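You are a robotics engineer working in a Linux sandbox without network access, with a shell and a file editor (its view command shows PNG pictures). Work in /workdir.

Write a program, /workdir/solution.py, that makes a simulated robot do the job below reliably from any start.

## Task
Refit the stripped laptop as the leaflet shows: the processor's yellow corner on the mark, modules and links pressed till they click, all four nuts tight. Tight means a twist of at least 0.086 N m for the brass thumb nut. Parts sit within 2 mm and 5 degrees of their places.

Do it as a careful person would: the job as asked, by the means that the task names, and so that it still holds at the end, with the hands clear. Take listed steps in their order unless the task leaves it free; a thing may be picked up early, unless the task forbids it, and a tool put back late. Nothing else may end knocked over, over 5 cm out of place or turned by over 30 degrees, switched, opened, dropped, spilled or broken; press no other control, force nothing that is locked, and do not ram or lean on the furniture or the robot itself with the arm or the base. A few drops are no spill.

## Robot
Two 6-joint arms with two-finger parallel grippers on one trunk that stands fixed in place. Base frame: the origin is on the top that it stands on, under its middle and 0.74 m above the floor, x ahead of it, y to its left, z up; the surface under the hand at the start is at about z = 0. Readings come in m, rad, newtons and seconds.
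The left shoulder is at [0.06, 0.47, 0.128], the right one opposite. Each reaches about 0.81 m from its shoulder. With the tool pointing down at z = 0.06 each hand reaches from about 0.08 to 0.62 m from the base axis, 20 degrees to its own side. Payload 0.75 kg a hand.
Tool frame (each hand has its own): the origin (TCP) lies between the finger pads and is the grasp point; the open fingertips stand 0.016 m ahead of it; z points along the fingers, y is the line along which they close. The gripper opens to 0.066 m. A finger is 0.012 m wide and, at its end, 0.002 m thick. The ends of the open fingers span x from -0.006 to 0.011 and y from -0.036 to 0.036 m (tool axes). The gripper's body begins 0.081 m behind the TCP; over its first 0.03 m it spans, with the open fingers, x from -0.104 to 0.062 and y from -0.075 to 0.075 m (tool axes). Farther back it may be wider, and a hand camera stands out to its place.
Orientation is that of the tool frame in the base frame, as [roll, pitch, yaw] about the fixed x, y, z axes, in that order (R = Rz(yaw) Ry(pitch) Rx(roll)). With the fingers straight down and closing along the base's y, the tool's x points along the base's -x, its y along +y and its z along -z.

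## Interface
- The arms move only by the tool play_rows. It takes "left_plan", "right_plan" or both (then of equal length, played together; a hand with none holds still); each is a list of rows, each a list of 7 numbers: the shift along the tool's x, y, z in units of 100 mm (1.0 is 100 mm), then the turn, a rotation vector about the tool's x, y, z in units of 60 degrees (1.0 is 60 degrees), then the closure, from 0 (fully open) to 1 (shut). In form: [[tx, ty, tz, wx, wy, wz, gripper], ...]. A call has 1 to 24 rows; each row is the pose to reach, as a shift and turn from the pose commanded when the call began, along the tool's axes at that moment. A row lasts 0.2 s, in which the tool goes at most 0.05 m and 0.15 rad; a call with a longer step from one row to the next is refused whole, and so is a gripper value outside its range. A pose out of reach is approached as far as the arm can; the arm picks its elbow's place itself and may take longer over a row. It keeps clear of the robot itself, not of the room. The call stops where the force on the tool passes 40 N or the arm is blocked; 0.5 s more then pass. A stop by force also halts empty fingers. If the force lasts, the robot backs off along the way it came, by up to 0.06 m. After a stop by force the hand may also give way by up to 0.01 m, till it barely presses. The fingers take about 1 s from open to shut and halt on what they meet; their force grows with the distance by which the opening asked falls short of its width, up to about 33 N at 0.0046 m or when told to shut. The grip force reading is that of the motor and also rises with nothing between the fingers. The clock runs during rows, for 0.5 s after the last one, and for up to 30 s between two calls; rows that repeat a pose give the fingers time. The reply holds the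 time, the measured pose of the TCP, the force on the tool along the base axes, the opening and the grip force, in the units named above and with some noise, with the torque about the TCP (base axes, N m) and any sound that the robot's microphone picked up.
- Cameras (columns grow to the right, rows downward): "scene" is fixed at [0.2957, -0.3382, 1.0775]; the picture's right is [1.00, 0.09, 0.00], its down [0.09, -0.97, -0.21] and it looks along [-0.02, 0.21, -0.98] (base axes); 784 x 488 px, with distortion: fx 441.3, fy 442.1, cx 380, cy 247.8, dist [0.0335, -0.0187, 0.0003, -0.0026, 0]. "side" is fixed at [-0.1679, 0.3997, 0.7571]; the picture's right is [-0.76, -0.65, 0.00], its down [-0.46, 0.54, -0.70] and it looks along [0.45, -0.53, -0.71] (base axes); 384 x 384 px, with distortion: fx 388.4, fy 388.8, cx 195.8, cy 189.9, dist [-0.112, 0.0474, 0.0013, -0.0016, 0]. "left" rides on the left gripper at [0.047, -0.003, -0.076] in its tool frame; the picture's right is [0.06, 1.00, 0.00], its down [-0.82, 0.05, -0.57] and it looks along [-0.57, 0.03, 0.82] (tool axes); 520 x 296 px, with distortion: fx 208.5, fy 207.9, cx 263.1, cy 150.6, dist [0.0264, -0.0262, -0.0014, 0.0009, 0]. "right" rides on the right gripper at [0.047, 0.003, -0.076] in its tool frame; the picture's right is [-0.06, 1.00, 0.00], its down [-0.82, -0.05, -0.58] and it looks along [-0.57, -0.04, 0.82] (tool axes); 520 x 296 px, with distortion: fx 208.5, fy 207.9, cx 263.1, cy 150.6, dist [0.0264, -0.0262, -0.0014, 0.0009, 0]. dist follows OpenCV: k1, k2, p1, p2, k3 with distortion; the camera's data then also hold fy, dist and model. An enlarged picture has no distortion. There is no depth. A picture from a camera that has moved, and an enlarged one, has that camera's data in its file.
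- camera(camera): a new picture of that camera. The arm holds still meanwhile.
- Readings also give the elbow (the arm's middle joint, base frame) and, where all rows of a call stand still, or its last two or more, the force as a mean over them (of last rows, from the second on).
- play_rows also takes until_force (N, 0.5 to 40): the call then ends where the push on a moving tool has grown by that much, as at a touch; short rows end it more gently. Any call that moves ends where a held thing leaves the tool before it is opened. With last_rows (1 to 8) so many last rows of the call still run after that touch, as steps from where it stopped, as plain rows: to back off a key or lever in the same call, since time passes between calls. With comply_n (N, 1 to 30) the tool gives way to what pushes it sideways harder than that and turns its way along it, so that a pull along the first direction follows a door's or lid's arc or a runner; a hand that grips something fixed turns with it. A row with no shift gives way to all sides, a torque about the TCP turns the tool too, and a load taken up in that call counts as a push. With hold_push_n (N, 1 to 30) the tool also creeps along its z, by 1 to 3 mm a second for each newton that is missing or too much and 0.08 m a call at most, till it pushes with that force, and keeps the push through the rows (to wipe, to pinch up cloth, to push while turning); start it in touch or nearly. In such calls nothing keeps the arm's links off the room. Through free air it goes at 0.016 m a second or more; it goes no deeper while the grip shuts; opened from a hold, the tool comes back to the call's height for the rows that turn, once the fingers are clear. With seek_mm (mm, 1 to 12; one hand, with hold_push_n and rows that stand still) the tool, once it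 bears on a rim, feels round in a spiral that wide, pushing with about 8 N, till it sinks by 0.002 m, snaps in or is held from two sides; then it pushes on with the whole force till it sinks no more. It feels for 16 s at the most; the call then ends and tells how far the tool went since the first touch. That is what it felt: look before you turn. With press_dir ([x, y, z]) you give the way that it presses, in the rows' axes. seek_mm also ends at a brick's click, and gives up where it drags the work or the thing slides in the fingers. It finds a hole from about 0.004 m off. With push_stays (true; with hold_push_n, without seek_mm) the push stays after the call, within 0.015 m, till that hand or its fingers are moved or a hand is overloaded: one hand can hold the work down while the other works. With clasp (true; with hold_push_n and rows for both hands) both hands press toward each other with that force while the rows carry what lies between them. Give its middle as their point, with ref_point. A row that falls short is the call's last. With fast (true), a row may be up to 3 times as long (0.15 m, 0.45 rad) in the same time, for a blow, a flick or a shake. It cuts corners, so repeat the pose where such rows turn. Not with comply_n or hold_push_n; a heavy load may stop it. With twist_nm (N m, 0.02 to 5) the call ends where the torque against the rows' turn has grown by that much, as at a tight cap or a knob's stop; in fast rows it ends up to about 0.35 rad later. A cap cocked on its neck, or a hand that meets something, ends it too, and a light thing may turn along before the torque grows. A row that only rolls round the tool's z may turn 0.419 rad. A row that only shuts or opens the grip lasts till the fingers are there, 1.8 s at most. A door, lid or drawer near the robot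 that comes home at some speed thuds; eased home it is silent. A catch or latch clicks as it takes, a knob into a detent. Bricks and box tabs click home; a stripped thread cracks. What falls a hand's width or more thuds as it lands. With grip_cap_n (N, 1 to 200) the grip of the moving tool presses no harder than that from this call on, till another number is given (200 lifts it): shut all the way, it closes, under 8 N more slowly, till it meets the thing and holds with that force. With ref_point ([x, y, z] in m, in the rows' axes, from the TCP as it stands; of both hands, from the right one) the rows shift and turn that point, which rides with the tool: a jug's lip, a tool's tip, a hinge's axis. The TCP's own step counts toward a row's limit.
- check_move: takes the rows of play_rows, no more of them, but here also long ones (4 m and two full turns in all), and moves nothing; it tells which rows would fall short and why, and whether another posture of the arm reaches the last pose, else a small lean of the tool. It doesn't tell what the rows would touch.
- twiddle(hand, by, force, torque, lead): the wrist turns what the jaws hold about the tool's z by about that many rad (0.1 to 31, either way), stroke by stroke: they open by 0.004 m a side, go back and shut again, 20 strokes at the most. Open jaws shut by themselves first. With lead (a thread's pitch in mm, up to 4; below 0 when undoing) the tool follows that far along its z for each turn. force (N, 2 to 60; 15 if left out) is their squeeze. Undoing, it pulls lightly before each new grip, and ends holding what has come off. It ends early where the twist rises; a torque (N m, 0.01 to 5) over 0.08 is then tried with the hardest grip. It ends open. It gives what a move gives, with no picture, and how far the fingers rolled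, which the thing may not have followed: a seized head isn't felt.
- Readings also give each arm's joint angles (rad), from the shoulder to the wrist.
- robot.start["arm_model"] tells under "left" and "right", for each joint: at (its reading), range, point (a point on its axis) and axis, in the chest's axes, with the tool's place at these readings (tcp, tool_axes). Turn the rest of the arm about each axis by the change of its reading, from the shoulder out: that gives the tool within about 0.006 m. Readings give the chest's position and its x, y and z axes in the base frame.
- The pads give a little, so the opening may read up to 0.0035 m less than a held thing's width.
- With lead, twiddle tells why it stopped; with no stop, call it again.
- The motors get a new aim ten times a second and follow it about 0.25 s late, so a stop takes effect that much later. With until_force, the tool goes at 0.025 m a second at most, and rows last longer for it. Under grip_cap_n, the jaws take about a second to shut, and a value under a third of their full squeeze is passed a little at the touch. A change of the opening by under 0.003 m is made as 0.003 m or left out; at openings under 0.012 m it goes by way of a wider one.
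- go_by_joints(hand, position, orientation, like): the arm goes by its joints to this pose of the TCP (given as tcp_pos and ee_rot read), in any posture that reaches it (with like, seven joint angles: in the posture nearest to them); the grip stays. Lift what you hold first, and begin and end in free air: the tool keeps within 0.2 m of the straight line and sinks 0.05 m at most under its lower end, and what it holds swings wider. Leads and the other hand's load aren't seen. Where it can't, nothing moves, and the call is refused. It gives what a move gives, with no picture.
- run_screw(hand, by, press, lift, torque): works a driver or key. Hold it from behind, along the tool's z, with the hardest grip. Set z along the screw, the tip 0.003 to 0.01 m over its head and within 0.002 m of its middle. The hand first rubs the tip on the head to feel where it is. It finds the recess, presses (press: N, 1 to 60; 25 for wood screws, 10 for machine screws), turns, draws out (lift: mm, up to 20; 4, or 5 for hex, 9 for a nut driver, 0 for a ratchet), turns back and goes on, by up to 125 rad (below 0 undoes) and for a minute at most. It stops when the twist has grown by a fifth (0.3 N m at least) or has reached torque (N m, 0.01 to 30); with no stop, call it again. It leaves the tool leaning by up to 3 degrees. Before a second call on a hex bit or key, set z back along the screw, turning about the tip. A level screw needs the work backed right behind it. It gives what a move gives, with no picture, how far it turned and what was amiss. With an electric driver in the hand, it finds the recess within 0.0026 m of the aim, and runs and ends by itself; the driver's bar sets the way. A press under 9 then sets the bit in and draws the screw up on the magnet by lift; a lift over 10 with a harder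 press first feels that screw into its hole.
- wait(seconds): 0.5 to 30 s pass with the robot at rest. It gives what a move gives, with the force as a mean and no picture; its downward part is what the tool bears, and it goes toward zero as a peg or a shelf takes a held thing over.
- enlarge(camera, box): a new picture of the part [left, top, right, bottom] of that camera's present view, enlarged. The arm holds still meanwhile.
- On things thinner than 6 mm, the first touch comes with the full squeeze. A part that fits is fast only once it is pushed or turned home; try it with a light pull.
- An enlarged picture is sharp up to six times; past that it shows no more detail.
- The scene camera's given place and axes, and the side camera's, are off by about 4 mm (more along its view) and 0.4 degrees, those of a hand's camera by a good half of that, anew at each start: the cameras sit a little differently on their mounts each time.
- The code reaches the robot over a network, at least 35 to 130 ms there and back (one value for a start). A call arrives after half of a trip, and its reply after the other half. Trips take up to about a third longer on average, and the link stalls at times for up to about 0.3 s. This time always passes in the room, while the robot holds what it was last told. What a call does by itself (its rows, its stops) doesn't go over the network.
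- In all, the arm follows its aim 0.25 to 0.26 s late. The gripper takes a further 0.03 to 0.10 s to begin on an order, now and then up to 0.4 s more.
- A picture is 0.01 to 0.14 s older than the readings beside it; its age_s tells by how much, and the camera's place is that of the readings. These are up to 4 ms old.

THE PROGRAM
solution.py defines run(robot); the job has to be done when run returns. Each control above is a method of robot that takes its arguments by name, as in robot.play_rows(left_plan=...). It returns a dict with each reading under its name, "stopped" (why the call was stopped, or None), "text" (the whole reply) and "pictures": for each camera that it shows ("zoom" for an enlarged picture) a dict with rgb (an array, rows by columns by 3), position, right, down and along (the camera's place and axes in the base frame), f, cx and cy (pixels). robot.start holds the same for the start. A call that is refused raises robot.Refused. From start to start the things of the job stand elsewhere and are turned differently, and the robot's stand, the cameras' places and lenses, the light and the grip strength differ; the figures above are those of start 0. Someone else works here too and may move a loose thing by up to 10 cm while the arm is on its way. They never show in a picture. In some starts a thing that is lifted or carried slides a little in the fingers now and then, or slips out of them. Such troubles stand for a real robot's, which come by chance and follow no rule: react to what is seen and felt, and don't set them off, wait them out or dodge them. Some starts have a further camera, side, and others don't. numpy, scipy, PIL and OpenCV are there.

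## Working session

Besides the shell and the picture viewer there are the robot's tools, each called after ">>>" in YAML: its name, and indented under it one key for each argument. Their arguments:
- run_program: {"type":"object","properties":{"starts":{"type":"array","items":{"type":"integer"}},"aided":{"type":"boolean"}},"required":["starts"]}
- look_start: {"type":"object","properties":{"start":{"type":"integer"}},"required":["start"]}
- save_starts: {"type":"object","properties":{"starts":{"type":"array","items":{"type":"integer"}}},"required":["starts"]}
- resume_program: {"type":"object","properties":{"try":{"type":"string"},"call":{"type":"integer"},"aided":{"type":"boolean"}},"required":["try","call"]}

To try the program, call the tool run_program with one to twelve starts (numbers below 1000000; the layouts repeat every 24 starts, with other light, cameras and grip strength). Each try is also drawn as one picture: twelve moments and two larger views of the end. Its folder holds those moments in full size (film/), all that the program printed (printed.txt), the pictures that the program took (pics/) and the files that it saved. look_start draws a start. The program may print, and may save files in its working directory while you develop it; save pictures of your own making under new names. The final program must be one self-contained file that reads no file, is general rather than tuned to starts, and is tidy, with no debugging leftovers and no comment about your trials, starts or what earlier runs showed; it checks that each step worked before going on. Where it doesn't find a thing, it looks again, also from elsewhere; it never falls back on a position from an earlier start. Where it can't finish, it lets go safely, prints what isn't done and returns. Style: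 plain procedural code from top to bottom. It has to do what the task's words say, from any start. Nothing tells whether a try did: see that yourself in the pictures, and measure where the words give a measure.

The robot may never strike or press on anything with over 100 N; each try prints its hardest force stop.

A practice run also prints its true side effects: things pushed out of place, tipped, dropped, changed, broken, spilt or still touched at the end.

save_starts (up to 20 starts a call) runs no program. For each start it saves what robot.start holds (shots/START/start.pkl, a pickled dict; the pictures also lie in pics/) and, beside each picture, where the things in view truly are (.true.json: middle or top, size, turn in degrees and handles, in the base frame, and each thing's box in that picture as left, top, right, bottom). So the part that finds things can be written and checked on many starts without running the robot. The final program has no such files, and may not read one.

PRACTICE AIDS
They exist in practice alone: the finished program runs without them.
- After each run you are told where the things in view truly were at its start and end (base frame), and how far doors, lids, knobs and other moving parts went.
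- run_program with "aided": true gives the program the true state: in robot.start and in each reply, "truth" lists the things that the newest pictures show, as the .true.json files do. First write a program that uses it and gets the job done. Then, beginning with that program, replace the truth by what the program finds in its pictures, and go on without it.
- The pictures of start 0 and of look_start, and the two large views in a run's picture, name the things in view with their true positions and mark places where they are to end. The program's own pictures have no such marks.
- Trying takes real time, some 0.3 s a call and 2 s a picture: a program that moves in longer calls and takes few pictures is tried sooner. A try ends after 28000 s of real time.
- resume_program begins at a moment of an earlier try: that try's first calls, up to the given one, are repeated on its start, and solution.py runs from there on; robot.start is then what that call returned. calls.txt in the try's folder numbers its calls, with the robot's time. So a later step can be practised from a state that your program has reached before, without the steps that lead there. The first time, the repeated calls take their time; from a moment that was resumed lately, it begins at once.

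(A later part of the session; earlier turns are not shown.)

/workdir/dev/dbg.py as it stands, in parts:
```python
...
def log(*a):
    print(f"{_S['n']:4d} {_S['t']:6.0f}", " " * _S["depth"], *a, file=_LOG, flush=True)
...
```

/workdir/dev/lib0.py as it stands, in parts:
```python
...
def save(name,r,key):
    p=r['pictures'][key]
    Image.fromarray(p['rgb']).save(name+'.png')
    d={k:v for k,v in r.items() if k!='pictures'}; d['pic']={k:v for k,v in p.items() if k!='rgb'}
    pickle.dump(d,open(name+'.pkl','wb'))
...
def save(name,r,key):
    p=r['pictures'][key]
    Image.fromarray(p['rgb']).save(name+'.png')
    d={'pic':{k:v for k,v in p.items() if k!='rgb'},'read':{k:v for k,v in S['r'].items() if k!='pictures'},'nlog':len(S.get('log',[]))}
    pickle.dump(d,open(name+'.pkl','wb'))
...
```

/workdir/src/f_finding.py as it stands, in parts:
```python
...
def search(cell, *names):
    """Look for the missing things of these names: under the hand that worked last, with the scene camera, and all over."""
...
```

```bash
cd /workdir && sed -n '/===== radio card/,$p' runs/029_start48/log.txt | grep -v -E "opening|travel|learn|park|match other|steer" | cut -c1-220 | head -120
```

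```text
1184   1490  ===== radio card 0
1185   1490    REPLY check_move None {'right hand would fall short': 'row 4, 5, 6, 7, 8, 9, 10 (row 4: joint 6 at its end (1 is at the shoulder); short by 0.015 m and 1.361 rad; another posture of the arm reaches the las
1189   1490   plan radio card [-331.4 -35.3 11.5 h-0.1 t0.1] left lean 20 cost 3.4 final False open 37 hold [-0.1  0.  18.1] goal [-65.0 -70.0 17.0 h135.0 t0.0] 5s
1196   1511    recognise radiocard [-330.1 -36.0 15.8 h-0.0 t0.1] s0.74 d [ 1.3 -0.7  4.3][0.1 0.  0. ] d165_rradiocard
1196   1511   spot -> True
1197   1511    REPLY check_move None {'right hand would fall short': 'row 5, 6, 7, 8, 9, 10 (row 5: the arm would meet the other arm; short by 0.114 m and 0.209 rad; no clear posture reaches the last pose from here; it d
1199   1511   plan radio card [-330.1 -36.0 15.8 h-0.0 t0.1] left lean 20 cost 3.1 final False open 37 hold [-0.1  0.  18.1] goal [-65.0 -70.0 17.0 h135.0 t0.0] 4s
1201   1518    match radiocard [-330.2 -36.0 15.5 h0.1 t0.9] s0.73 d [-0.1 -0.  -0.3][0.3 0.7 0.1] d166_radiocard
1211   1527     lower 1 off [-0.4 -0.1  0.3] rot [0.1 0.2 0. ] F [ 0.2 -0.3  2.1]
1212   1528    grip -> True
1213   1530   take -> True
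1214   1534      REPLY play_rows stopped in row 15 (left hand): the held thing left the tool; the commanded pose is now the measured one {'stopped in row 15 (left hand)': 'the held thing left the tool; the commanded pose
1214   1534   put -> False
1220   1546    survey 3s d167_survey radiocar0.38 radiocar0.36
1235   1554    survey 5s d170_survey radiocar0.39 radiocar0.38 radiocar0.37
1250   1569    survey 5s d173_survey radiocar0.39 radiocar0.38 radiocar0.38
1256   1586    survey 2s d174_survey radiocar0.41 radiocar0.39 radiocar0.38
1260   1592    survey 2s d175_survey radiocar0.41 radiocar0.39 radiocar0.38
1266   1604    survey 2s d176_survey radiocar0.41 radiocar0.41 radiocar0.39
1272   1614    survey 2s d177_survey radiocar0.41 radiocar0.41 radiocar0.39
1276   1620    survey 2s d178_survey radiocar0.41 radiocar0.41 radiocar0.39
1282   1634        adopt radiocard [119.1 -29.8 24.2 h0.1 t0.0] [0.57]
1282   1634    survey 2s d179_survey radiocar0.57 radiocar0.41 radiocar0.41
1282   1634   search -> True 34s
1285   1634   plan radio card [119.1 -29.8 24.2 h0.1 t0.0] right lean -10 cost 0.6 final True open 28 hold [-5.6  0.  19.3] goal [120.0 -31.0 22.6 h0.0 t0.0] 0s
1289   1642    recognise radiocard [119.4 -31.1 19.4 h0.5 t0.1] s0.27 d [ 0.3 -1.3 -4.8][ 0.  -0.   0.4] d180_rradiocard
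1289   1642   spot -> False
1293   1649    survey 2s d181_survey radiocar0.42 radiocar0.35
1308   1656    survey 5s d184_survey radiocar0.42 radiocar0.37 radiocar0.36
1323   1670    survey 4s d187_survey radiocar0.42 radiocar0.37 radiocar0.36
1329   1685    survey 2s d188_survey radiocar0.44 radiocar0.43 radiocar0.42
1333   1691    survey 2s d189_survey radiocar0.44 radiocar0.43 radiocar0.42
1337   1697    survey 2s d190_survey radiocar0.46 radiocar0.44 radiocar0.43
1341   1707        adopt radiocard [119.1 -29.8 24.3 h0.2 t0.1] [0.6]
1341   1707    survey 2s d191_survey radiocar0.60 radiocar0.46 radiocar0.44
1341   1707   search -> True 26s
1344   1707   plan radio card [119.1 -29.8 24.3 h0.2 t0.1] right lean -10 cost 0.6 final True open 28 hold [-5.6  0.  19.2] goal [120.0 -31.0 22.6 h0.0 t0.0] 0s
1348   1714    recognise radiocard [122.5 -30.8 26.0 h0.2 t8.4] s0.24 d [ 3.4 -1.   1.6][ 0.  -8.3 -0. ] d192_rradiocard
1348   1714   spot -> False
1352   1721    survey 2s d193_survey radiocar0.42 radiocar0.36
1367   1728    survey 4s d196_survey radiocar0.42 radiocar0.39 radiocar0.37
1382   1741    survey 4s d199_survey radiocar0.42 radiocar0.39 radiocar0.38
1388   1756    survey 2s d200_survey radiocar0.45 radiocar0.43 radiocar0.42
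1392   1762    survey 2s d201_survey radiocar0.45 radiocar0.43 radiocar0.42
1396   1768    survey 2s d202_survey radiocar0.47 radiocar0.45 radiocar0.43
1400   1777    survey 2s d203_survey radiocar0.58 radiocar0.47 radiocar0.45
1404   1787    survey 2s d204_survey radiocar0.58 radiocar0.47 radiocar0.45
1408   1794    survey 2s d205_survey radiocar0.58 radiocar0.47 radiocar0.45
1412   1800    survey 2s d206_survey radiocar0.58 radiocar0.47 radiocar0.45
1416   1808    survey 2s d207_survey radiocar0.58 radiocar0.47 radiocar0.45
1420   1818    survey 2s d208_survey radiocar0.58 radiocar0.47 radiocar0.45
1426   1832    survey 2s d209_survey radiocar0.58 radiocar0.47 radiocar0.45
1433   1848    survey 2s d210_survey radiocar0.58 radiocar0.47 radiocar0.45
1440   1864    survey 2s d211_survey radiocar0.58 radiocar0.47 radiocar0.45
1446   1878    survey 2s d212_survey radiocar0.58 radiocar0.47 radiocar0.45
1452   1891    survey 2s d213_survey radiocar0.58 radiocar0.47 radiocar0.45
1458   1901    survey 2s d214_survey radiocar0.58 radiocar0.47 radiocar0.45
1462   1907    survey 2s d215_survey radiocar0.58 radiocar0.47 radiocar0.45
1468   1918    survey 2s d216_survey radiocar0.58 radiocar0.47 radiocar0.45
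1472   1934      REPLY play_rows None {'right hand out of reach, approached as far as the arm can': "row 9 (row 9: the arm would meet the robot's body; short by 0.003 m and 0.07 rad)"}
1474   1936    survey 2s d217_survey radiocar0.58 radiocar0.47 radiocar0.45
1481   1952    survey 2s d218_survey radiocar0.58 radiocar0.47 radiocar0.45
1487   1964    survey 2s d219_survey radiocar0.58 radiocar0.47 radiocar0.45
1491   1969    survey 2s d220_survey radiocar0.58 radiocar0.47 radiocar0.45
1495   1976    survey 2s d221_survey radiocar0.58 radiocar0.47 radiocar0.45
1500   1987    survey 2s d222_survey radiocar0.58 radiocar0.47 radiocar0.45
1505   1998    survey 2s d223_survey radiocar0.58 radiocar0.47 radiocar0.45
1509   2004    survey 2s d224_survey radiocar0.58 radiocar0.47 radiocar0.45
1513   2010    survey 2s d225_survey radiocar0.58 radiocar0.47 radiocar0.45
1517   2020    survey 1s d226_survey radiocar0.58 radiocar0.47 radiocar0.45
1517   2020       adopt radiocard [-93.0 13.0 25.7 h-179.7 t0.0] [0.47]
1517   2020   search -> True 86s
1519   2020   plan radio card [-93.0 13.0 25.7 h-179.7 t0.0] right lean 10 cost 0.4 final True open 37 hold [-0.9  0.  18.3] goal [120.0 -31.0 22.6 h0.0 t0.0] 0s
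1525   2033    recognise radiocard [-93.9 14.5 28.0 h-179.8 t0.1] s0.19 d [ 0.9 -1.4  2.3][ 0.  -0.1 -0. ] d227_rradiocard
1525   2033   spot -> False
1529   2040    survey 3s d228_survey radiocar0.37 radiocar0.36
1545   2052    survey 4s d231_survey radiocar0.37 radiocar0.37 radiocar0.36
1560   2065    survey 4s d234_survey radiocar0.38 radiocar0.37 radiocar0.37
1566   2082    survey 2s d235_survey radiocar0.38 radiocar0.37 radiocar0.37
1570   2088    survey 2s d236_survey radiocar0.40 radiocar0.39 radiocar0.38
1576   2102    survey 2s d237_survey radiocar0.59 radiocar0.40 radiocar0.39
1580   2112    survey 3s d238_survey radiocar0.59 radiocar0.40 radiocar0.39
1586   2123    survey 2s d239_survey radiocar0.59 radiocar0.40 radiocar0.39
1590   2131    survey 2s d240_survey radiocar0.59 radiocar0.40 radiocar0.39
1594   2140    survey 2s d241_survey radiocar0.59 radiocar0.40 radiocar0.39
1601   2155    survey 2s d242_survey radiocar0.59 radiocar0.40 radiocar0.39
1608   2171    survey 2s d243_survey radiocar0.59 radiocar0.40 radiocar0.39
1614   2182    survey 2s d244_survey radiocar0.59 radiocar0.40 radiocar0.39
1618   2188    survey 2s d245_survey radiocar0.59 radiocar0.40 radiocar0.39
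1622   2194    survey 2s d246_survey radiocar0.59 radiocar0.43 radiocar0.41
1629   2208    survey 2s d247_survey radiocar0.59 radiocar0.43 radiocar0.41
1634   2220    survey 2s d248_survey radiocar0.59 radiocar0.43 radiocar0.41
1640   2233    survey 2s d249_survey radiocar0.59 radiocar0.43 radiocar0.41
1644   2242    survey 2s d250_survey radiocar0.59 radiocar0.43 radiocar0.41
1650   2251    survey 2s d251_survey radiocar0.59 radiocar0.43 radiocar0.41
1654   2257    survey 2s d252_survey radiocar0.59 radiocar0.43 radiocar0.41
1660   2265    survey 2s d253_survey radiocar0.59 radiocar0.43 radiocar0.41
1664   2271    survey 2s d254_survey radiocar0.59 radiocar0.43 radiocar0.41
1670   2282    survey 2s d255_survey radiocar0.59 radiocar0.43 radiocar0.41
1674   2292    survey 2s d256_survey radiocar0.59 radiocar0.43 radiocar0.41
1680   2304    survey 2s d257_survey radiocar0.59 radiocar0.43 radiocar0.41
1684   2312    survey 2s d258_survey radiocar0.59 radiocar0.43 radiocar0.41
1688   2318    survey 2s d259_survey radiocar0.59 radiocar0.43 radiocar0.41
1692   2326    survey 2s d260_survey radiocar0.59 radiocar0.43 radiocar0.41
1694   2339      REPLY play_rows None {'right hand out of reach, approached as far as the arm can': "row 20 (row 20: the arm would meet the robot's body; short by 0.004 m and 0.105 rad)"}
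1696   2340    survey 2s d261_survey radiocar0.59 radiocar0.43 radiocar0.41
1696   2340       adopt radiocard [67.7 5.4 39.1 h90.3 t0.1] [0.41]
1696   2340   search -> True 86s
1697   2340    REPLY check_move None {'right hand would fall short': 'row 5 (row 5: joint 6 at its end (1 is at the shoulder); short by 0.095 m and 3.718 rad; another posture of the arm reaches the last pose)'}
1697   2340   plan radio card [67.7 5.4 39.1 h90.3 t0.1] right lean 10 cost 0.5 final True open 37 hold [-0.9  0.  18.3] goal [120.0 -31.0 22.6 h0.0 t0.0] 0s
1704   2356    recognise radiocard [70.1 8.6 35.7 h90.0 t0.0] s0.10 d [ 3.2 -2.4 -3.4][-0.   0.1 -0.3] d262_rradiocard
1704   2356   spot -> False
1708   2361    survey 2s d263_survey radiocar0.43 radiocar0.32
1723   2368    survey 4s d266_survey radiocar0.43 radiocar0.37 radiocar0.35
1738   2381    survey 4s d269_survey radiocar0.43 radiocar0.38 radiocar0.37
1744   2397        adopt radiocard [118.9 -29.8 24.3 h0.0 t0.1] [0.62]
1744   2397    survey 2s d270_survey radiocar0.62 radiocar0.43 radiocar0.38
1744   2397   search -> True 18s
1747   2397   plan radio card [118.9 -29.8 24.3 h0.0 t0.1] right lean -10 cost 0.6 final True open 28 hold [-5.6  0.  19.3] goal [120.0 -31.0 22.6 h0.0 t0.0] 0s
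1751   2404    recognise radiocard [122.4 -30.8 26.3 h-0.3 t8.5] s0.25 d [ 3.5 -1.   2. ][ 1.  -8.4 -0.3] d271_rradiocard
```

```bash
cd /workdir && ls runs/029_start48/d16[5-9]* runs/029_start48/d17[0-4]*; python - <<'EOF'
from PIL import Image
import glob
a=Image.open("runs/029_start48/d167_survey.jpg"); b=Image.open("runs/029_start48/d170_survey.jpg"); print(a.size,b.size)
a.save("/tmp/a.jpg"); b.thumbnail((1600,1600)); b.save("/tmp/b.jpg")
EOF
```

```text
runs/029_start48/d165_rradiocard.jpg
runs/029_start48/d165_rradiocard.pkl
runs/029_start48/d166_radiocard.jpg
runs/029_start48/d166_radiocard.pkl
runs/029_start48/d167_survey.jpg
runs/029_start48/d167_survey.pkl
runs/029_start48/d168_other.jpg
runs/029_start48/d168_other.pkl
runs/029_start48/d169_other.jpg
runs/029_start48/d169_other.pkl
runs/029_start48/d170_survey.jpg
runs/029_start48/d170_survey.pkl
runs/029_start48/d171_other.jpg
runs/029_start48/d171_other.pkl
runs/029_start48/d172_other.jpg
runs/029_start48/d172_other.pkl
runs/029_start48/d173_survey.jpg
runs/029_start48/d173_survey.pkl
runs/029_start48/d174_survey.jpg
runs/029_start48/d174_survey.pkl
(520, 295) (2352, 1464)
```

View /tmp/a.jpg

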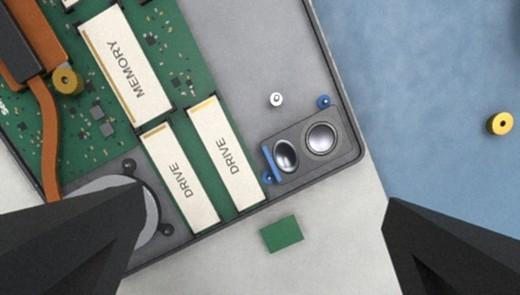

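View /tmp/b.jpg

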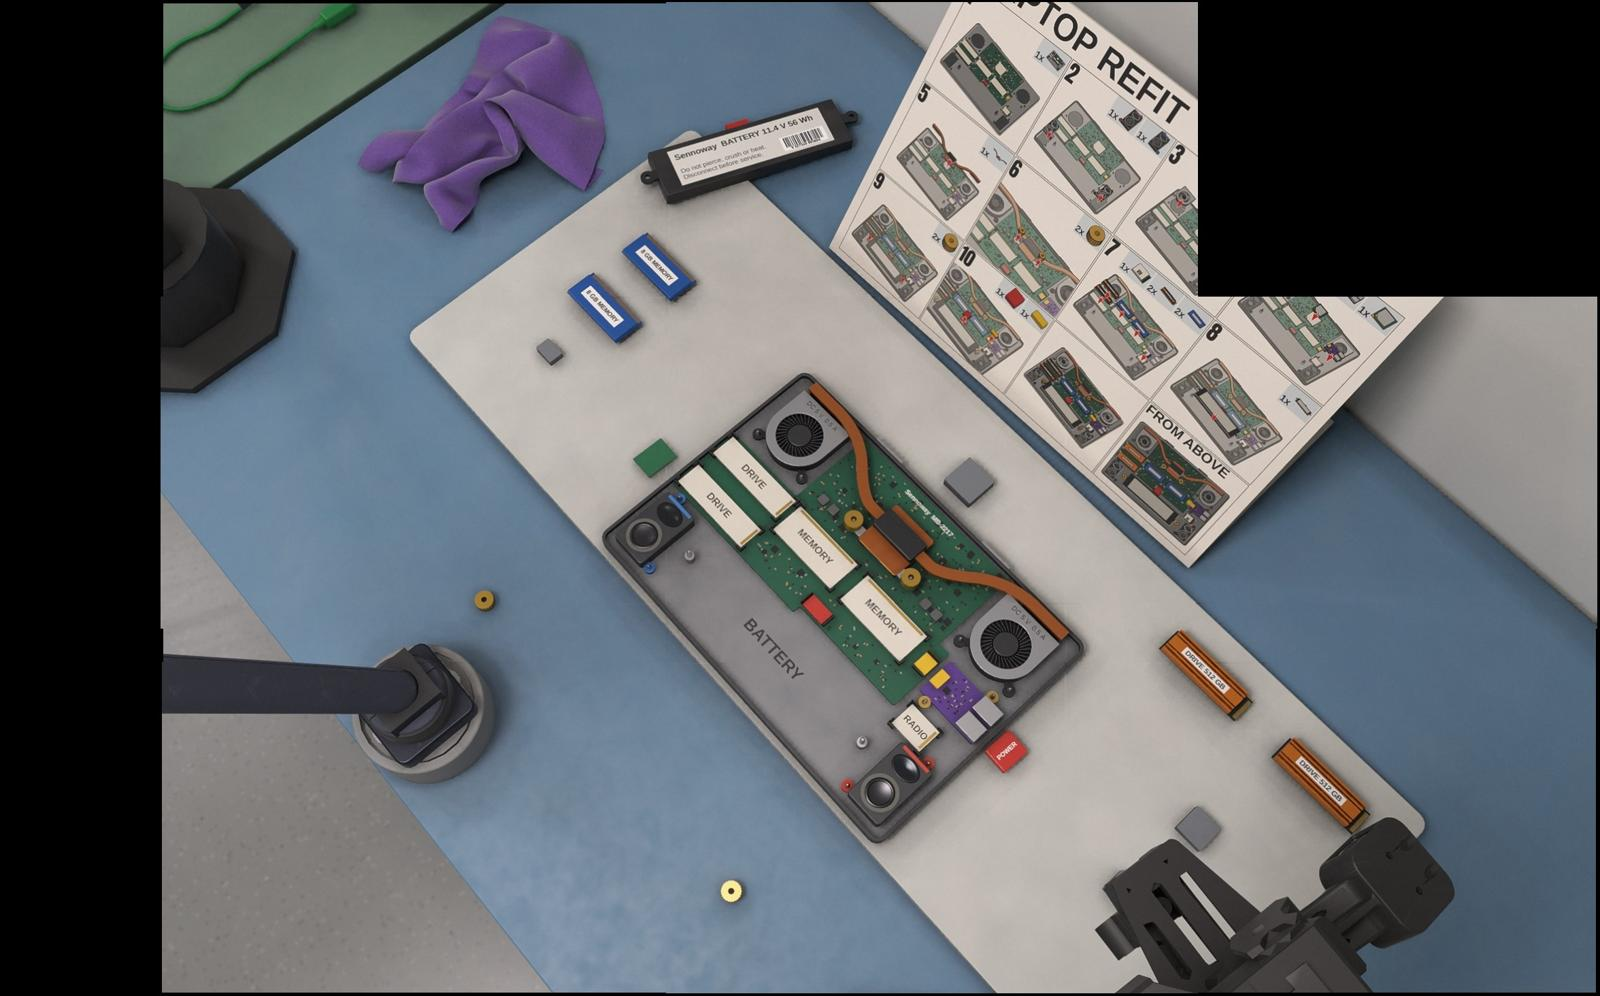

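```bash
cd /workdir && python - <<'EOF'
import glob,re
for d in sorted(glob.glob("runs/02[4-9]_start*")):
    try: L=open(d+"/log.txt").read().split("\n")
    except: continue
    cur=None; ev=[]
    for i,l in enumerate(L):
        if "=====" in l: cur=l.split("=====")[1].strip()
        if "left the tool" in l:
            prev=[x for x in L[max(0,i-40):i] if re.search(r"plan |take ->|grip ->|lower|stroke",x)][-1][12:40].strip()
            nxt=[x[12:].strip()[:70] for x in L[i:i+200] if "adopt" in x or " found " in x or "RESULT" in x][:1]
            ev.append(f"   n{l.split()[0]} t{l.split()[1]} {cur} after[{prev}] {re.search(r'row \d+',l)[0]} -> {nxt}")
    print(d, "END" in L[-2]); print("\n".join(ev)) if ev else None
EOF
```

```text
runs/024_start0 True
runs/024_start14 True
runs/024_start2 True
runs/024_start3 True
   n1109 t1506 drive 1 after[take -> True] row 9 -> ['RESULT drive 1 True [-118.9 -22.9 23.2 h-0.0 t0.5] truth [281.  75.  2']
   n1109 t1506 drive 1 after[take -> True] row 9 -> ['RESULT drive 1 True [-118.9 -22.9 23.2 h-0.0 t0.5] truth [281.  75.  2']
runs/025_start0 True
runs/025_start1 True
runs/025_start2 True
   n343 t417 heat sink 0 after[lower 2 off [ 0.2 -0.5 -0] row 5 -> ['RESULT heat sink 0 True [0.7 62.2 17.9 h-0.3 t0.4] truth [379. -42.  2']
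runs/025_start4 True
runs/025_start5 True
runs/025_start6 True
runs/025_start8 True
runs/025_start9 True
runs/026_start0 True
runs/027_start26 True
runs/027_start28 True
   n956 t1237 drive 0 after[grip -> True] row 6 -> ['RESULT drive 0 True [-117.9 14.9 23.7 h0.6 t0.9]']
   n983 t1265 drive 0 after[take -> True] row 6 -> ['RESULT drive 0 True [-117.9 14.9 23.7 h0.6 t0.9]']
   n983 t1265 drive 0 after[take -> True] row 6 -> ['RESULT drive 0 True [-117.9 14.9 23.7 h0.6 t0.9]']
runs/027_start31 True
   n491 t482 processor 0 after[take -> True] row 8 -> ['RESULT processor 0 True [0.3 62.2 22.4 h-0.3 t0.9]']
   n491 t482 processor 0 after[take -> True] row 8 -> ['RESULT processor 0 True [0.3 62.2 22.4 h-0.3 t0.9]']
runs/027_start32 True
   n1104 t1500 memory module 0 after[take -> True] row 8 -> []
   n1104 t1500 memory module 0 after[take -> True] row 8 -> []
   n1370 t1759 memory module 0 after[take -> True] row 1 -> []
   n1370 t1759 memory module 0 after[take -> True] row 1 -> []
   n1934 t2279 memory module 0 after[lower 1 off [0.8 0.1 7. ]] row 1 -> []
   n2293 t2620 memory module 0 after[grip -> True] row 6 -> ['RESULT memory module 0 False None None']
runs/027_start33 True
runs/027_start34 True
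runs/027_start35 True
   n1109 t1394 memory module 0 after[take -> True] row 4 -> ['RESULT memory module 0 True [-39.9 11.2 22.5 h0.2 t1.2]']
   n1109 t1394 memory module 0 after[take -> True] row 4 -> ['RESULT memory module 0 True [-39.9 11.2 22.5 h0.2 t1.2]']
   n1401 t1687 nut 2 after[take -> True] row 1 -> ['RESULT nut 2 True [101.6 -70.3 30.3 h-0.1 t0.3]']
runs/027_start36 True
runs/027_start37 True
runs/027_start39 True
   n457 t505 heat sink 0 after[grip -> True] row 5 -> ['RESULT heat sink 0 True [-0.3 61.6 19.0 h-0.1 t0.2]']
runs/027_start45 True
runs/027_start46 True
   n1453 t1724 battery 0 after[grip -> True] row 6 -> []
   n1967 t2160 battery 0 after[lower 2 off [ 1.1  0.1 10] row 1 -> ['RESULT battery 0 False None None']
runs/028_start26 True
runs/028_start32 True
runs/028_start33 True
runs/028_start34 True
runs/028_start46 True
runs/029_start40 True
runs/029_start41 True
runs/029_start42 True
runs/029_start43 True
runs/029_start44 True
runs/029_start47 True
   n2052 t2360 battery 0 after[take -> True] row 5 -> ['adopt battery [-340.2 144.8 12.3 h95.5 t0.5] [0.87]']
   n2052 t2360 battery 0 after[take -> True] row 5 -> ['adopt battery [-340.2 144.8 12.3 h95.5 t0.5] [0.87]']
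runs/029_start48 True
   n1214 t1534 radio card 0 after[take -> True] row 15 -> ['adopt radiocard [119.1 -29.8 24.2 h0.1 t0.0] [0.57]']
   n1214 t1534 radio card 0 after[take -> True] row 15 -> ['adopt radiocard [119.1 -29.8 24.2 h0.1 t0.0] [0.57]']
runs/029_start49 True
runs/029_start50 True
runs/029_start57 True
runs/029_start58 True
runs/029_start70 True
   n1094 t1402 memory module 0 after[take -> True] row 8 -> ['adopt memorymodule [-71.5 23.4 29.9 h-1.0 t0.1] [0.86]']
   n1094 t1402 memory module 0 after[take -> True] row 8 -> ['adopt memorymodule [-71.5 23.4 29.9 h-1.0 t0.1] [0.86]']
```

```bash
cd /workdir && python dev/s.py 29 | awk '/^[a-z]/{name=$0;next} {print name": "$0}' | grep -v -E "take 1/0 spotF 0 lower (2|3|4) " | cut -c1-170 | head -150
```

```text
blue speaker 0:     029:50   OK  [-138.0 -76.2 17.6 h-0.3 t0.5]         53s n56    take 1/0 spotF 1 lower 2 push 0 F12
blue speaker 0:     029:57   OK  [-137.9 -75.8 17.3 h-0.2 t0.2]         86s n113   take 1/0 spotF 0 lower 6 push 0 F13
red speaker 0:     029:40   OK  [138.1 -75.5 17.7 h-0.1 t0.5]          67s n131   take 1/0 spotF 0 lower 5 push 0 F17
red speaker 0:     029:47   OK  [138.2 -75.5 18.1 h0.0 t1.3]          718s n176   take 8/0 spotF 0 lower 66 push 0 F14
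red speaker 0:     029:48   OK  [138.0 -75.5 17.5 h0.3 t0.4]          189s n165   take 2/0 spotF 0 lower 18 push 0 F16
red speaker 0:     029:57   OK  [137.5 -75.5 17.8 h-0.0 t0.5]         120s n213   take 1/0 spotF 0 lower 9 push 0 F15
fan 0:     029:58   OK  [-120.3 66.2 16.7 h-0.1 t0.1]          71s n218   take 1/0 spotF 1 lower 2 push 0 F13
fan 1:     029:57   OK  [120.2 65.5 16.6 h0.1 t0.1]            73s n401   take 1/0 spotF 0 lower 6 push 0 F6
port board 0:     029:40   OK  [129.0 10.3 17.4 h0.2 t0.7]            66s n340   take 1/0 spotF 0 lower 6 push 0 F12
processor 0:     029:44   OK  [-0.1 62.3 22.6 h0.1 t0.2]            114s n456   take 2/0 spotF 0 lower 8 push 0 F11
heat sink 0:     029:70   OK  [-0.4 62.3 17.3 h-0.0 t0.5]            47s n342   take 1/1 spotF 0 lower 2 push 0 F12
nut 0:     029:40   OK  [33.2 46.3 30.2 h0.4 t0.4]            296s n522   take 1/0 spotF 0 lower 9 push 0 F10
nut 0:     029:41   OK  [33.1 46.0 29.2 h0.1 t0.6]            371s n398   take 3/0 spotF 0 lower 13 push 0 F10
nut 0:     029:42   OK  [33.3 46.0 29.7 h0.3 t0.2]            333s n411   take 2/0 spotF 0 lower 12 push 0 F11
nut 0:     029:43   OK  [33.1 46.2 29.8 h0.3 t0.4]            342s n357   take 2/0 spotF 0 lower 11 push 0 F13
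nut 0:     029:44   OK  [33.3 46.2 29.7 h0.1 t0.1]            317s n634   take 1/0 spotF 0 lower 9 push 0 F11
nut 0:     029:47   OK  [33.6 46.1 29.8 h0.5 t0.5]            404s n1250  take 2/0 spotF 0 lower 11 push 0 F9
nut 0:     029:48   OK  [32.9 45.7 30.1 h0.1 t0.2]            374s n670   take 2/0 spotF 0 lower 11 push 0 F12
nut 0:     029:49   OK  [32.9 46.2 29.4 h-0.3 t0.1]           311s n402   take 1/0 spotF 0 lower 9 push 0 F12
nut 0:     029:50   OK  [33.2 46.1 29.6 h-0.3 t0.8]           336s n369   take 2/0 spotF 0 lower 11 push 0 F11
nut 0:     029:57   OK  [32.7 46.8 30.0 h-0.1 t0.4]           286s n608   take 1/0 spotF 0 lower 9 push 0 F10
nut 0:     029:58   OK  [33.4 45.3 30.7 h0.3 t0.5]            321s n461   take 1/0 spotF 0 lower 9 push 0 F10
nut 0:     029:70   OK  [32.9 46.1 29.3 h0.1 t0.3]            421s n395   take 3/0 spotF 0 lower 14 push 0 F11
nut 1:     029:40   OK  [-32.9 46.3 30.1 h0.2 t0.3]           411s n699   take 2/0 spotF 0 lower 13 push 0 F11
nut 1:     029:41   OK  [-33.2 45.6 30.1 h-0.4 t0.2]          317s n639   take 1/0 spotF 0 lower 9 push 0 F10
nut 1:     029:42   OK  [-32.7 46.2 30.0 h0.4 t0.4]           359s n629   take 2/0 spotF 0 lower 11 push 0 F13
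nut 1:     029:43   OK  [-32.9 46.0 29.7 h-0.0 t0.1]          372s n566   take 2/0 spotF 0 lower 11 push 0 F11
nut 1:     029:44   OK  [-33.5 45.6 30.6 h0.3 t0.2]           318s n824   take 1/0 spotF 0 lower 9 push 0 F9
nut 1:     029:47   OK  [-32.6 45.9 29.6 h-0.1 t0.1]          338s n1495  take 1/0 spotF 0 lower 9 push 0 F10
nut 1:     029:48   OK  [-33.4 46.2 29.5 h-0.3 t0.2]          451s n906   take 2/0 spotF 0 lower 13 push 0 F13
nut 1:     029:49   OK  [-32.9 45.8 30.0 h-0.1 t0.3]          405s n591   take 2/0 spotF 0 lower 11 push 0 F10
nut 1:     029:50   OK  [-32.9 46.1 29.6 h-0.2 t0.6]          430s n588   take 3/0 spotF 0 lower 14 push 0 F9
nut 1:     029:57   OK  [-32.8 45.7 30.4 h0.1 t0.3]           401s n780   take 3/0 spotF 0 lower 13 push 0 F12
nut 1:     029:58   OK  [-32.5 45.9 30.3 h0.7 t0.1]           370s n666   take 2/0 spotF 0 lower 11 push 0 F9
nut 1:     029:70   OK  [-33.0 45.4 30.4 h-0.1 t0.3]          316s n686   take 1/0 spotF 0 lower 10 push 0 F10
radio card 0:     029:41   OK  [120.0 -31.2 23.0 h-1.7 t0.8]         124s n835   take 2/0 spotF 0 lower 6 push 0 F11
radio card 0:     029:47   OK  [119.5 -30.7 23.7 h0.2 t0.7]           98s n1701  take 2/0 spotF 0 lower 4 push 0 F9
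radio card 0:     029:48   BAD                                      3724s n1184  take 1/0 spotF 14 lower 1 push 0 F4
drive 0:     029:44   OK  [-119.2 14.8 22.7 h0.1 t0.6]          100s n1082  take 1/0 spotF 0 lower 6 push 3 F21
drive 0:     029:58   OK  [-119.1 15.0 22.7 h0.1 t1.3]          106s n921   take 2/0 spotF 0 lower 5 push 4 F19
drive 1:     029:40   OK  [-119.2 -23.0 23.2 h-0.6 t0.6]        104s n1058  take 2/0 spotF 0 lower 5 push 4 F23
drive 1:     029:44   OK  [-119.5 -23.0 24.5 h0.4 t0.9]         105s n1188  take 2/0 spotF 0 lower 5 push 3 F20
drive 1:     029:49   OK  [-119.4 -23.3 23.9 h-0.3 t0.7]        115s n982   take 2/0 spotF 0 lower 5 push 4 F22
drive 1:     029:57   OK  [-118.4 -22.9 23.6 h0.3 t0.9]         107s n1186  take 1/0 spotF 0 lower 6 push 5 F23
drive 1:     029:58   OK  [-118.6 -22.9 24.1 h-0.0 t1.5]         96s n1027  take 1/0 spotF 0 lower 5 push 4 F22
memory module 0:     029:70   OK  [-40.2 11.2 23.4 h-0.2 t0.9]          120s n1072  take 2/0 spotF 0 lower 4 push 3 F19
memory module 1:     029:40   OK  [39.9 11.1 23.1 h0.0 t1.1]            107s n1246  take 2/0 spotF 0 lower 5 push 2 F16
memory module 1:     029:41   OK  [39.6 11.1 22.7 h0.2 t0.6]            105s n1161  take 1/0 spotF 0 lower 7 push 3 F19
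memory module 1:     029:70   OK  [39.4 11.1 23.3 h-0.2 t0.4]            98s n1173  take 1/0 spotF 0 lower 6 push 4 F18
battery 0:     029:40   OK  [-0.1 -69.8 17.7 h0.2 t0.1]           189s n1348  take 2/0 spotF 0 lower 11 push 0 F11
battery 0:     029:47   OK  [0.0 -69.9 17.0 h0.1 t0.3]             94s n2029  take 2/0 spotF 0 lower 4 push 0 F8
nut 2:     029:40   OK  [101.7 -70.3 30.7 h0.4 t0.2]          411s n1563  take 2/1 spotF 0 lower 12 push 0 F15
nut 2:     029:41   OK  [101.4 -70.1 30.3 h0.1 t0.3]          290s n1324  take 1/0 spotF 0 lower 9 push 0 F9
nut 2:     029:42   OK  [101.5 -70.2 30.7 h0.0 t0.3]          325s n1270  take 1/0 spotF 0 lower 9 push 0 F13
nut 2:     029:43   OK  [101.2 -70.1 30.3 h0.3 t0.1]          300s n1177  take 1/0 spotF 0 lower 9 push 0 F11
nut 2:     029:44   OK  [101.4 -70.1 30.5 h0.3 t0.3]          323s n1463  take 1/0 spotF 0 lower 9 push 0 F12
nut 2:     029:47   OK  [101.4 -70.1 30.6 h0.6 t0.2]          348s n2114  take 2/0 spotF 0 lower 11 push 0 F14
nut 2:     029:49   OK  [101.2 -70.2 30.4 h0.0 t0.3]          376s n1256  take 2/0 spotF 0 lower 11 push 0 F11
nut 2:     029:50   OK  [101.3 -70.4 30.7 h0.0 t0.3]          312s n1275  take 1/0 spotF 0 lower 9 push 0 F13
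nut 2:     029:57   OK  [101.4 -70.5 30.7 h0.5 t0.1]          351s n1513  take 2/0 spotF 0 lower 11 push 0 F12
nut 2:     029:58   OK  [101.6 -70.5 31.5 h0.4 t0.2]          354s n1342  take 2/0 spotF 0 lower 11 push 0 F15
nut 2:     029:70   OK  [101.2 -70.1 30.5 h0.0 t0.6]          336s n1321  take 2/0 spotF 0 lower 11 push 0 F12
nut 3:     029:40   OK  [-101.2 -70.2 30.6 h-0.1 t0.5]        295s n1859  take 1/0 spotF 0 lower 9 push 0 F10
nut 3:     029:41   OK  [-101.1 -70.2 30.5 h-0.0 t0.3]        355s n1488  take 2/0 spotF 0 lower 11 push 0 F12
nut 3:     029:42   OK  [-100.9 -70.3 30.2 h-0.0 t0.4]        285s n1473  take 1/0 spotF 0 lower 9 push 0 F11
nut 3:     029:43   OK  [-101.3 -70.4 30.4 h0.0 t0.4]         346s n1336  take 2/0 spotF 0 lower 11 push 0 F10
nut 3:     029:44   OK  [-101.2 -70.5 31.0 h0.3 t0.4]         357s n1654  take 2/0 spotF 0 lower 11 push 0 F10
nut 3:     029:47   OK  [-101.3 -70.2 30.6 h0.0 t0.3]         359s n2309  take 2/0 spotF 0 lower 11 push 0 F10
nut 3:     029:49   OK  [-101.3 -70.4 30.5 h0.3 t0.4]         384s n1487  take 2/1 spotF 1 lower 12 push 0 F11
nut 3:     029:50   OK  [-101.1 -70.1 30.3 h-0.2 t0.3]        342s n1471  take 2/0 spotF 0 lower 11 push 0 F13
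nut 3:     029:57   OK  [-101.2 -70.3 30.8 h0.0 t0.4]         304s n1728  take 1/0 spotF 0 lower 9 push 0 F11
nut 3:     029:58   OK  [-100.8 -70.3 30.5 h0.2 t0.3]         371s n1546  take 2/0 spotF 0 lower 11 push 0 F10
nut 3:     029:70   OK  [-101.2 -70.5 30.8 h0.1 t0.4]         337s n1524  take 2/0 spotF 0 lower 11 push 0 F12
red link 0:     029:44   BAD                                       692s n1876  take 0/0 spotF 16 lower 0 push 0 F2
red link 0:     029:57   OK  [-0.1 -29.5 23.0 h0.3 t1.7]           123s n1915  take 2/0 spotF 0 lower 5 push 3 F20
yellow link 0:     029:41   OK  [96.3 9.7 22.3 h-0.0 t1.4]            654s n1765  take 3/3 spotF 0 lower 10 push 2 F17
```

```bash
cd /workdir && sed -n '/===== red speaker/,/RESULT red speaker/p' runs/029_start47/log.txt | grep -v -E "opening|travel|learn|park|match other" | cut -c1-190 | head -100
```

```text
 176    242  ===== red speaker 0
 177    242   plan red speaker [222.4 -15.5 5.7 h0.1 t0.1] right lean 10 cost 0.1 final True open 50 hold [ 0.   3.1 20.2] goal [138.0 -76.0 17.0 h0.0 t0.0] 0s
 184    255    recognise redspeaker [222.2 -16.2 8.2 h0.0 t0.2] s0.81 d [-0.2 -0.8  2.5][-0.1 -0.1 -0.1] d057_rredspeaker
 184    255   spot -> True
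 185    255   plan red speaker [222.2 -16.2 8.2 h0.0 t0.2] right lean 10 cost 0.0 final True open 50 hold [ 0.   3.1 20.2] goal [138.0 -76.0 17.0 h0.0 t0.0] 0s
 187    258    match redspeaker [221.9 -16.3 8.4 h0.1 t0.7] s0.75 d [-0.2 -0.1  0.2][-0.5 -0.   0. ] d058_redspeaker
 195    265     steer True 7 off [0.  0.4 0. ] rot [-0.1 -0.1  0.2] F [-0.9 -0.2  2.4]
 196    266     lower 1 off [ 0.   0.3 -0.2] rot [-0.1 -0.1  0.2] F [-0.2  0.7  2.9]
 197    268    grip -> True
 198    269   take -> True
 202    271    match redspeaker [137.4 -78.7 41.4 h-0.4 t2.2] s0.68 d [ 0.2 -0.6 -1.9][-2.1 -0.9 -0.3] d060_redspeaker
 209    278    steer True 7 off [ 0.3 -0.1 -0.1] rot [0.  0.  0.1] F [1.  0.4 2.6]
 210    279    lower 1 off [ 0.6  0.7 10.3] rot [-0.1 -0.  -0.2] F [-0.5 -0.6  7.5]
 213    280    match redspeaker [139.0 -75.5 42.0 h-0.0 t0.7] s0.67 d [-0.   0.2 -0.4][0.5 0.2 0. ] d062_redspeaker
 219    286    steer True 6 off [ 0.3 -0.3  0. ] rot [-0.2  0.   0.2] F [0.7 0.3 1. ]
 221    287    lower 2 off [0.6 0.3 9.4] rot [-0.3 -0.1  0.1] F [ 0.  -2.6 13.7]
 224    288    match redspeaker [139.2 -75.2 42.1 h-0.0 t0.6] s0.66 d [-0.  -0.1 -0.1][-0.7  0.2  0. ] d064_redspeaker
 230    294    steer True 6 off [ 0.7 -0.2  0.1] rot [ 0.   0.1 -0.2] F [-0.2  1.1  1.9]
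 231    295    lower 1 off [0.6 0.1 9.5] rot [-0.1  0.1 -0.2] F [0.7 0.8 5.6]
 234    296    match redspeaker [137.5 -73.8 43.1 h0.1 t0.2] s0.68 d [ 0.  0. -0.][ 0.1  0.1 -0. ] d066_redspeaker
 244    306    steer True 10 off [-0.5 -0.3  0.4] rot [-0.1  0.1  0.2] F [0.3 0.9 1.3]
 245    306    lower 1 off [0.  0.2 9.7] rot [-0.1  0.1 -0.1] F [-1.2 -1.1  5.7]
 248    308    match redspeaker [138.0 -75.0 42.2 h0.2 t0.2] s0.67 d [-0. -0.  0.][-0.1  0.1 -0. ] d068_redspeaker
 253    312    steer True 5 off [-0.  -0.6 -0.3] rot [-0.   0.  -0.1] F [-0.6  0.4  2.1]
 254    313    lower 1 off [ 0.  -0.4 10.2] rot [-0.1 -0.1 -0.4] F [-0.1 -1.2  6.2]
 257    314    match redspeaker [137.4 -74.9 42.8 h0.3 t0.2] s0.67 d [ 0. -0.  0.][-0. -0.  0.] d070_redspeaker
 262    319    steer True 5 off [ 0.  -0.2 -0.1] rot [-0.  -0.1  0.2] F [-0.2  0.6  0.9]
 263    320    lower 1 off [ 0.2 -0.1 10. ] rot [-0.1 -0.2 -0.1] F [ 0.  -1.5  7.4]
 266    321    match redspeaker [139.0 -76.8 41.6 h-0.3 t0.6] s0.66 d [-0.  -0.1  0. ][-0.5  0.1  0. ] d072_redspeaker
 271    326    steer True 5 off [ 0.1 -0.   0.8] rot [ 0.  -0.1  0. ] F [1.2 0.1 1. ]
 272    327    lower 1 off [ 0.5  0.7 10.2] rot [-0.2 -0.2 -0.2] F [ 0.7 -1.7  6.5]
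 275    328    match redspeaker [137.7 -77.6 41.6 h0.2 t0.2] s0.69 d [-0.  -0.  -0.1][-0.   0.1 -0. ] d074_redspeaker
 280    333    steer True 5 off [ 0.5 -0.3  0.5] rot [ 0.1 -0.  -0.1] F [ 0.5 -0.4  1.2]
 281    334    lower 1 off [ 0.8 -0.1 10.3] rot [ 0.1 -0.  -0.1] F [ 0.3 -1.4  5.4]
 281    334   put -> False
 287    339    match redspeaker [139.0 -75.4 24.6 h0.5 t11.2] s0.61 d [1.  0.6 7.6][ 4.8 10.2  0.5] d076_redspeaker
 287    339    match redspeaker [139.0 -75.4 24.7 h0.5 t11.2] s0.61 d [ 0.1  0.1 -2.6][ 4.7 10.3  0.4] d077_redspeaker
 287    339   inspect -> [ 1.2  7.7  0.5 11.2]
 287    339   settle False true in its socket
 288    339   plan red speaker [139.0 -75.4 24.7 h0.5 t11.2] right lean 10 cost 0.1 final True open 50 hold [ 0.   3.1 20.2] goal [138.0 -76.0 17.0 h0.0 t0.0] 0s
 291    343    recognise redspeaker [139.0 -75.2 24.6 h0.6 t12.3] s0.66 d [ 0.   0.2 -0.1][0.5 0.9 0.2] d078_rredspeaker
 291    343   spot -> True
 292    343   plan red speaker [139.0 -75.2 24.6 h0.6 t12.3] right lean 10 cost 0.0 final True open 45 hold [ 0.   3.1 20.2] goal [138.0 -76.0 17.0 h0.0 t0.0] 0s
 294    346    match redspeaker [138.7 -75.5 24.9 h0.6 t12.2] s0.66 d [-0.3 -0.3  0.3][-0.3 -0.  -0.1] d079_redspeaker
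 302    354     steer True 7 off [ 0.1 -0.1  0.4] rot [-0.1  0.   0.1] F [-0.1  0.5  2.2]
 303    355     lower 1 off [ 0.4 -1.  -0.2] rot [ 0.1 -0.1  0.1] F [0.3 0.  2.3]
 304    356    grip -> True
 305    358   take -> True
 308    359    match redspeaker [138.0 -75.9 42.1 h-0.9 t0.6] s0.68 d [ 0.1 -0.7  0.1][-0.3 -0.5 -1.1] d081_redspeaker
 314    365    steer True 6 off [0.7 0.2 0.4] rot [ 0.   0.2 -0.1] F [0.5 0.2 2.1]
 315    366    lower 1 off [ 0.4  0.1 10.2] rot [-0.1  0.2 -0.2] F [-0.1 -0.7  6.3]
 318    367    match redspeaker [139.7 -76.3 42.0 h0.2 t0.2] s0.68 d [ 0. -0.  0.][-0.2 -0.1  0. ] d083_redspeaker
 323    372    steer True 5 off [-0.6 -0.4 -0.3] rot [0.2 0.2 0.1] F [ 0.9 -0.4  1.4]
 324    373    lower 1 off [ 0.1  0.6 10.5] rot [ 0.1  0.  -0.2] F [-0.2 -1.7  9.4]
 327    374    match redspeaker [137.6 -76.8 41.6 h-0.1 t0.2] s0.71 d [ 0. -0. -0.][-0.  -0.2 -0. ] d085_redspeaker
 337    384    steer True 10 off [-0.1  0.4  0.7] rot [ 0.1 -0.  -0. ] F [0.2 0.3 2. ]
 338    384    lower 1 off [ 0.2  0.6 10.3] rot [-0.2 -0.  -0.4] F [-0.5  0.3  8.2]
 341    385    match redspeaker [139.6 -74.5 42.3 h0.0 t0.2] s0.68 d [-0. -0.  0.][-0.1  0.   0.1] d087_redspeaker
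 346    390    steer True 5 off [-0.6  0.6  0.2] rot [-0.  -0.  -0.1] F [ 0.5 -0.6  1.6]
 347    391    lower 1 off [-0.8  0.3 10.3] rot [-0.1  0.  -0.3] F [ 0.5 -0.2  6.4]
 350    392    match redspeaker [138.9 -76.0 42.0 h0.2 t0.1] s0.65 d [ 0. -0.  0.][-0. -0.  0.] d089_redspeaker
 355    397    steer True 5 off [ 0.9 -0.3  0.2] rot [ 0.1 -0.1  0.5] F [0.8 0.3 0.7]
 356    398    lower 1 off [ 0.6  0.  10.7] rot [-0.2 -0.  -0.2] F [ 0.7 -0.6  7.5]
 359    399    match redspeaker [138.7 -75.8 41.8 h0.2 t0.2] s0.66 d [-0.  0. -0.][0. 0. 0.] d091_redspeaker
 364    404    steer True 5 off [-0.6  0.4 -0.9] rot [ 0.1  0.1 -0.1] F [1.5 0.7 6.6]
 364    404    lower 0 off [-0.6  0.4 10.4] rot [ 0.1  0.1 -0.1] F [1.5 0.7 6.6]
 367    405    match redspeaker [137.5 -76.2 42.1 h-0.2 t0.3] s0.70 d [-0.  0. -0.][0. 0. 0.] d093_redspeaker
 372    410    steer True 5 off [ 0.1 -0.7  0. ] rot [-0.1 -0.2  0. ] F [0.8 0.5 1.2]
 373    411    lower 1 off [ 0.1 -0.6 10.5] rot [-0.1 -0.2  0. ] F [ 0.3 -2.5  9.5]
 376    412    match redspeaker [137.2 -77.4 42.1 h-0.1 t0.4] s0.71 d [ 0. -0.  0.][-0.2 -0.   0. ] d095_redspeaker
 381    417    steer True 5 off [-0.7 -0.4 -0.3] rot [-0.2 -0.   0.1] F [0.2 0.2 2.3]
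 382    418    lower 1 off [-0.5 -0.4 10.1] rot [-0.1  0.1  0. ] F [-2.6 -4.9 11.3]
 382    418   put -> False
 388    423    match redspeaker [139.0 -76.9 24.9 h0.4 t11.3] s0.63 d [ 1.  -0.9  7.9][ 4.7 10.3  0.4] d097_redspeaker
 388    423    match redspeaker [139.0 -77.0 24.9 h0.4 t11.5] s0.62 d [-0.1 -0.1 -2.2][ 4.6 10.5  0.4] d098_redspeaker
 388    423   inspect -> [ 1.4  7.9  0.4 11.3]
 388    423   settle False true in its socket
 389    423   plan red speaker [139.0 -76.9 24.9 h0.4 t11.3] right lean 10 cost 0.1 final True open 50 hold [ 0.   3.1 20.2] goal [138.0 -76.0 17.0 h0.0 t0.0] 0s
 392    427    recognise redspeaker [139.2 -77.1 24.8 h0.3 t11.4] s0.65 d [ 0.1 -0.2  0. ][ 0.   0.1 -0.1] d099_rredspeaker
 392    427   spot -> True
 393    427   plan red speaker [139.2 -77.1 24.8 h0.3 t11.4] right lean 10 cost 0.0 final True open 50 hold [ 0.   3.1 20.2] goal [138.0 -76.0 17.0 h0.0 t0.0] 0s
 395    430    match redspeaker [139.0 -77.1 25.1 h0.4 t11.5] s0.66 d [-0.2  0.1  0.3][-0.2  0.2  0. ] d100_redspeaker
 403    438     steer True 7 off [-0.6  0.2  0.9] rot [-0.1 -0.1  0.1] F [0.7 0.3 1.3]
 404    439     lower 1 off [-1.1 -0.7 -1. ] rot [0.1 0.2 0.2] F [-0.7 -1.1  0.9]
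 405    440    grip -> True
 406    442   take -> True
 409    443    match redspeaker [138.1 -75.9 41.8 h-1.2 t0.3] s0.67 d [ 0.1 -0.5  0. ][-0.1 -0.1 -1.5] d102_redspeaker
 415    449    steer True 6 off [-0.  -0.4  0.5] rot [ 0.  -0.1 -0.1] F [ 0.6 -1.   1.4]
 416    450    lower 1 off [ 0.   0.2 10.7] rot [-0.  -0.3 -0.4] F [ 0.7 -1.6  9.4]
 419    451    match redspeaker [137.5 -77.6 41.9 h0.1 t0.4] s0.70 d [ 0.  -0.1 -0. ][-0.3 -0.1  0. ] d104_redspeaker
 424    456    steer True 5 off [ 0.7 -0.4 -0.3] rot [0.1 0.1 0.2] F [-0.3  0.7  2.4]
 425    456    lower 1 off [ 1.3 -0.1  9.7] rot [-0.1 -0.1 -0.1] F [ 1.3 -0.8 12.5]
 428    458    match redspeaker [137.6 -77.2 42.5 h0.2 t1.3] s0.67 d [ 0.  -0.2  0.1][-1.1 -0.1  0.2] d106_redspeaker
 434    463    steer True 6 off [-0.9 -0.5 -0.6] rot [ 0.2  0.  -0.2] F [ 0.6 -0.1  1.2]
 435    464    lower 1 off [-0.4  0.6 10.2] rot [-0.6  0.3 -0.4] F [-0.9 -1.6  8.8]
 438    465    match redspeaker [139.7 -75.7 42.0 h0.2 t0.0] s0.71 d [-0.  -0.   0.1][-0.1  0.   0.1] d108_redspeaker
 443    470    steer True 5 off [-0.5 -0.1 -0.7] rot [ 0.2  0.1 -0.1] F [-0.6 -2.2  2.5]
 444    471    lower 1 off [ 0.1  0.6 10.1] rot [-0.1  0.  -0.5] F [-0.4 -2.1  9. ]
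 447    472    match redspeaker [138.3 -75.6 42.5 h0.7 t0.7] s0.66 d [ 0.  -0.1  0. ][-0.7 -0.   0.2] d110_redspeaker
 454    479    steer True 7 off [-0.5 -0.2 -0.9] rot [ 0.2  0.1 -0.1] F [-0.9 -0.7  1.8]
```

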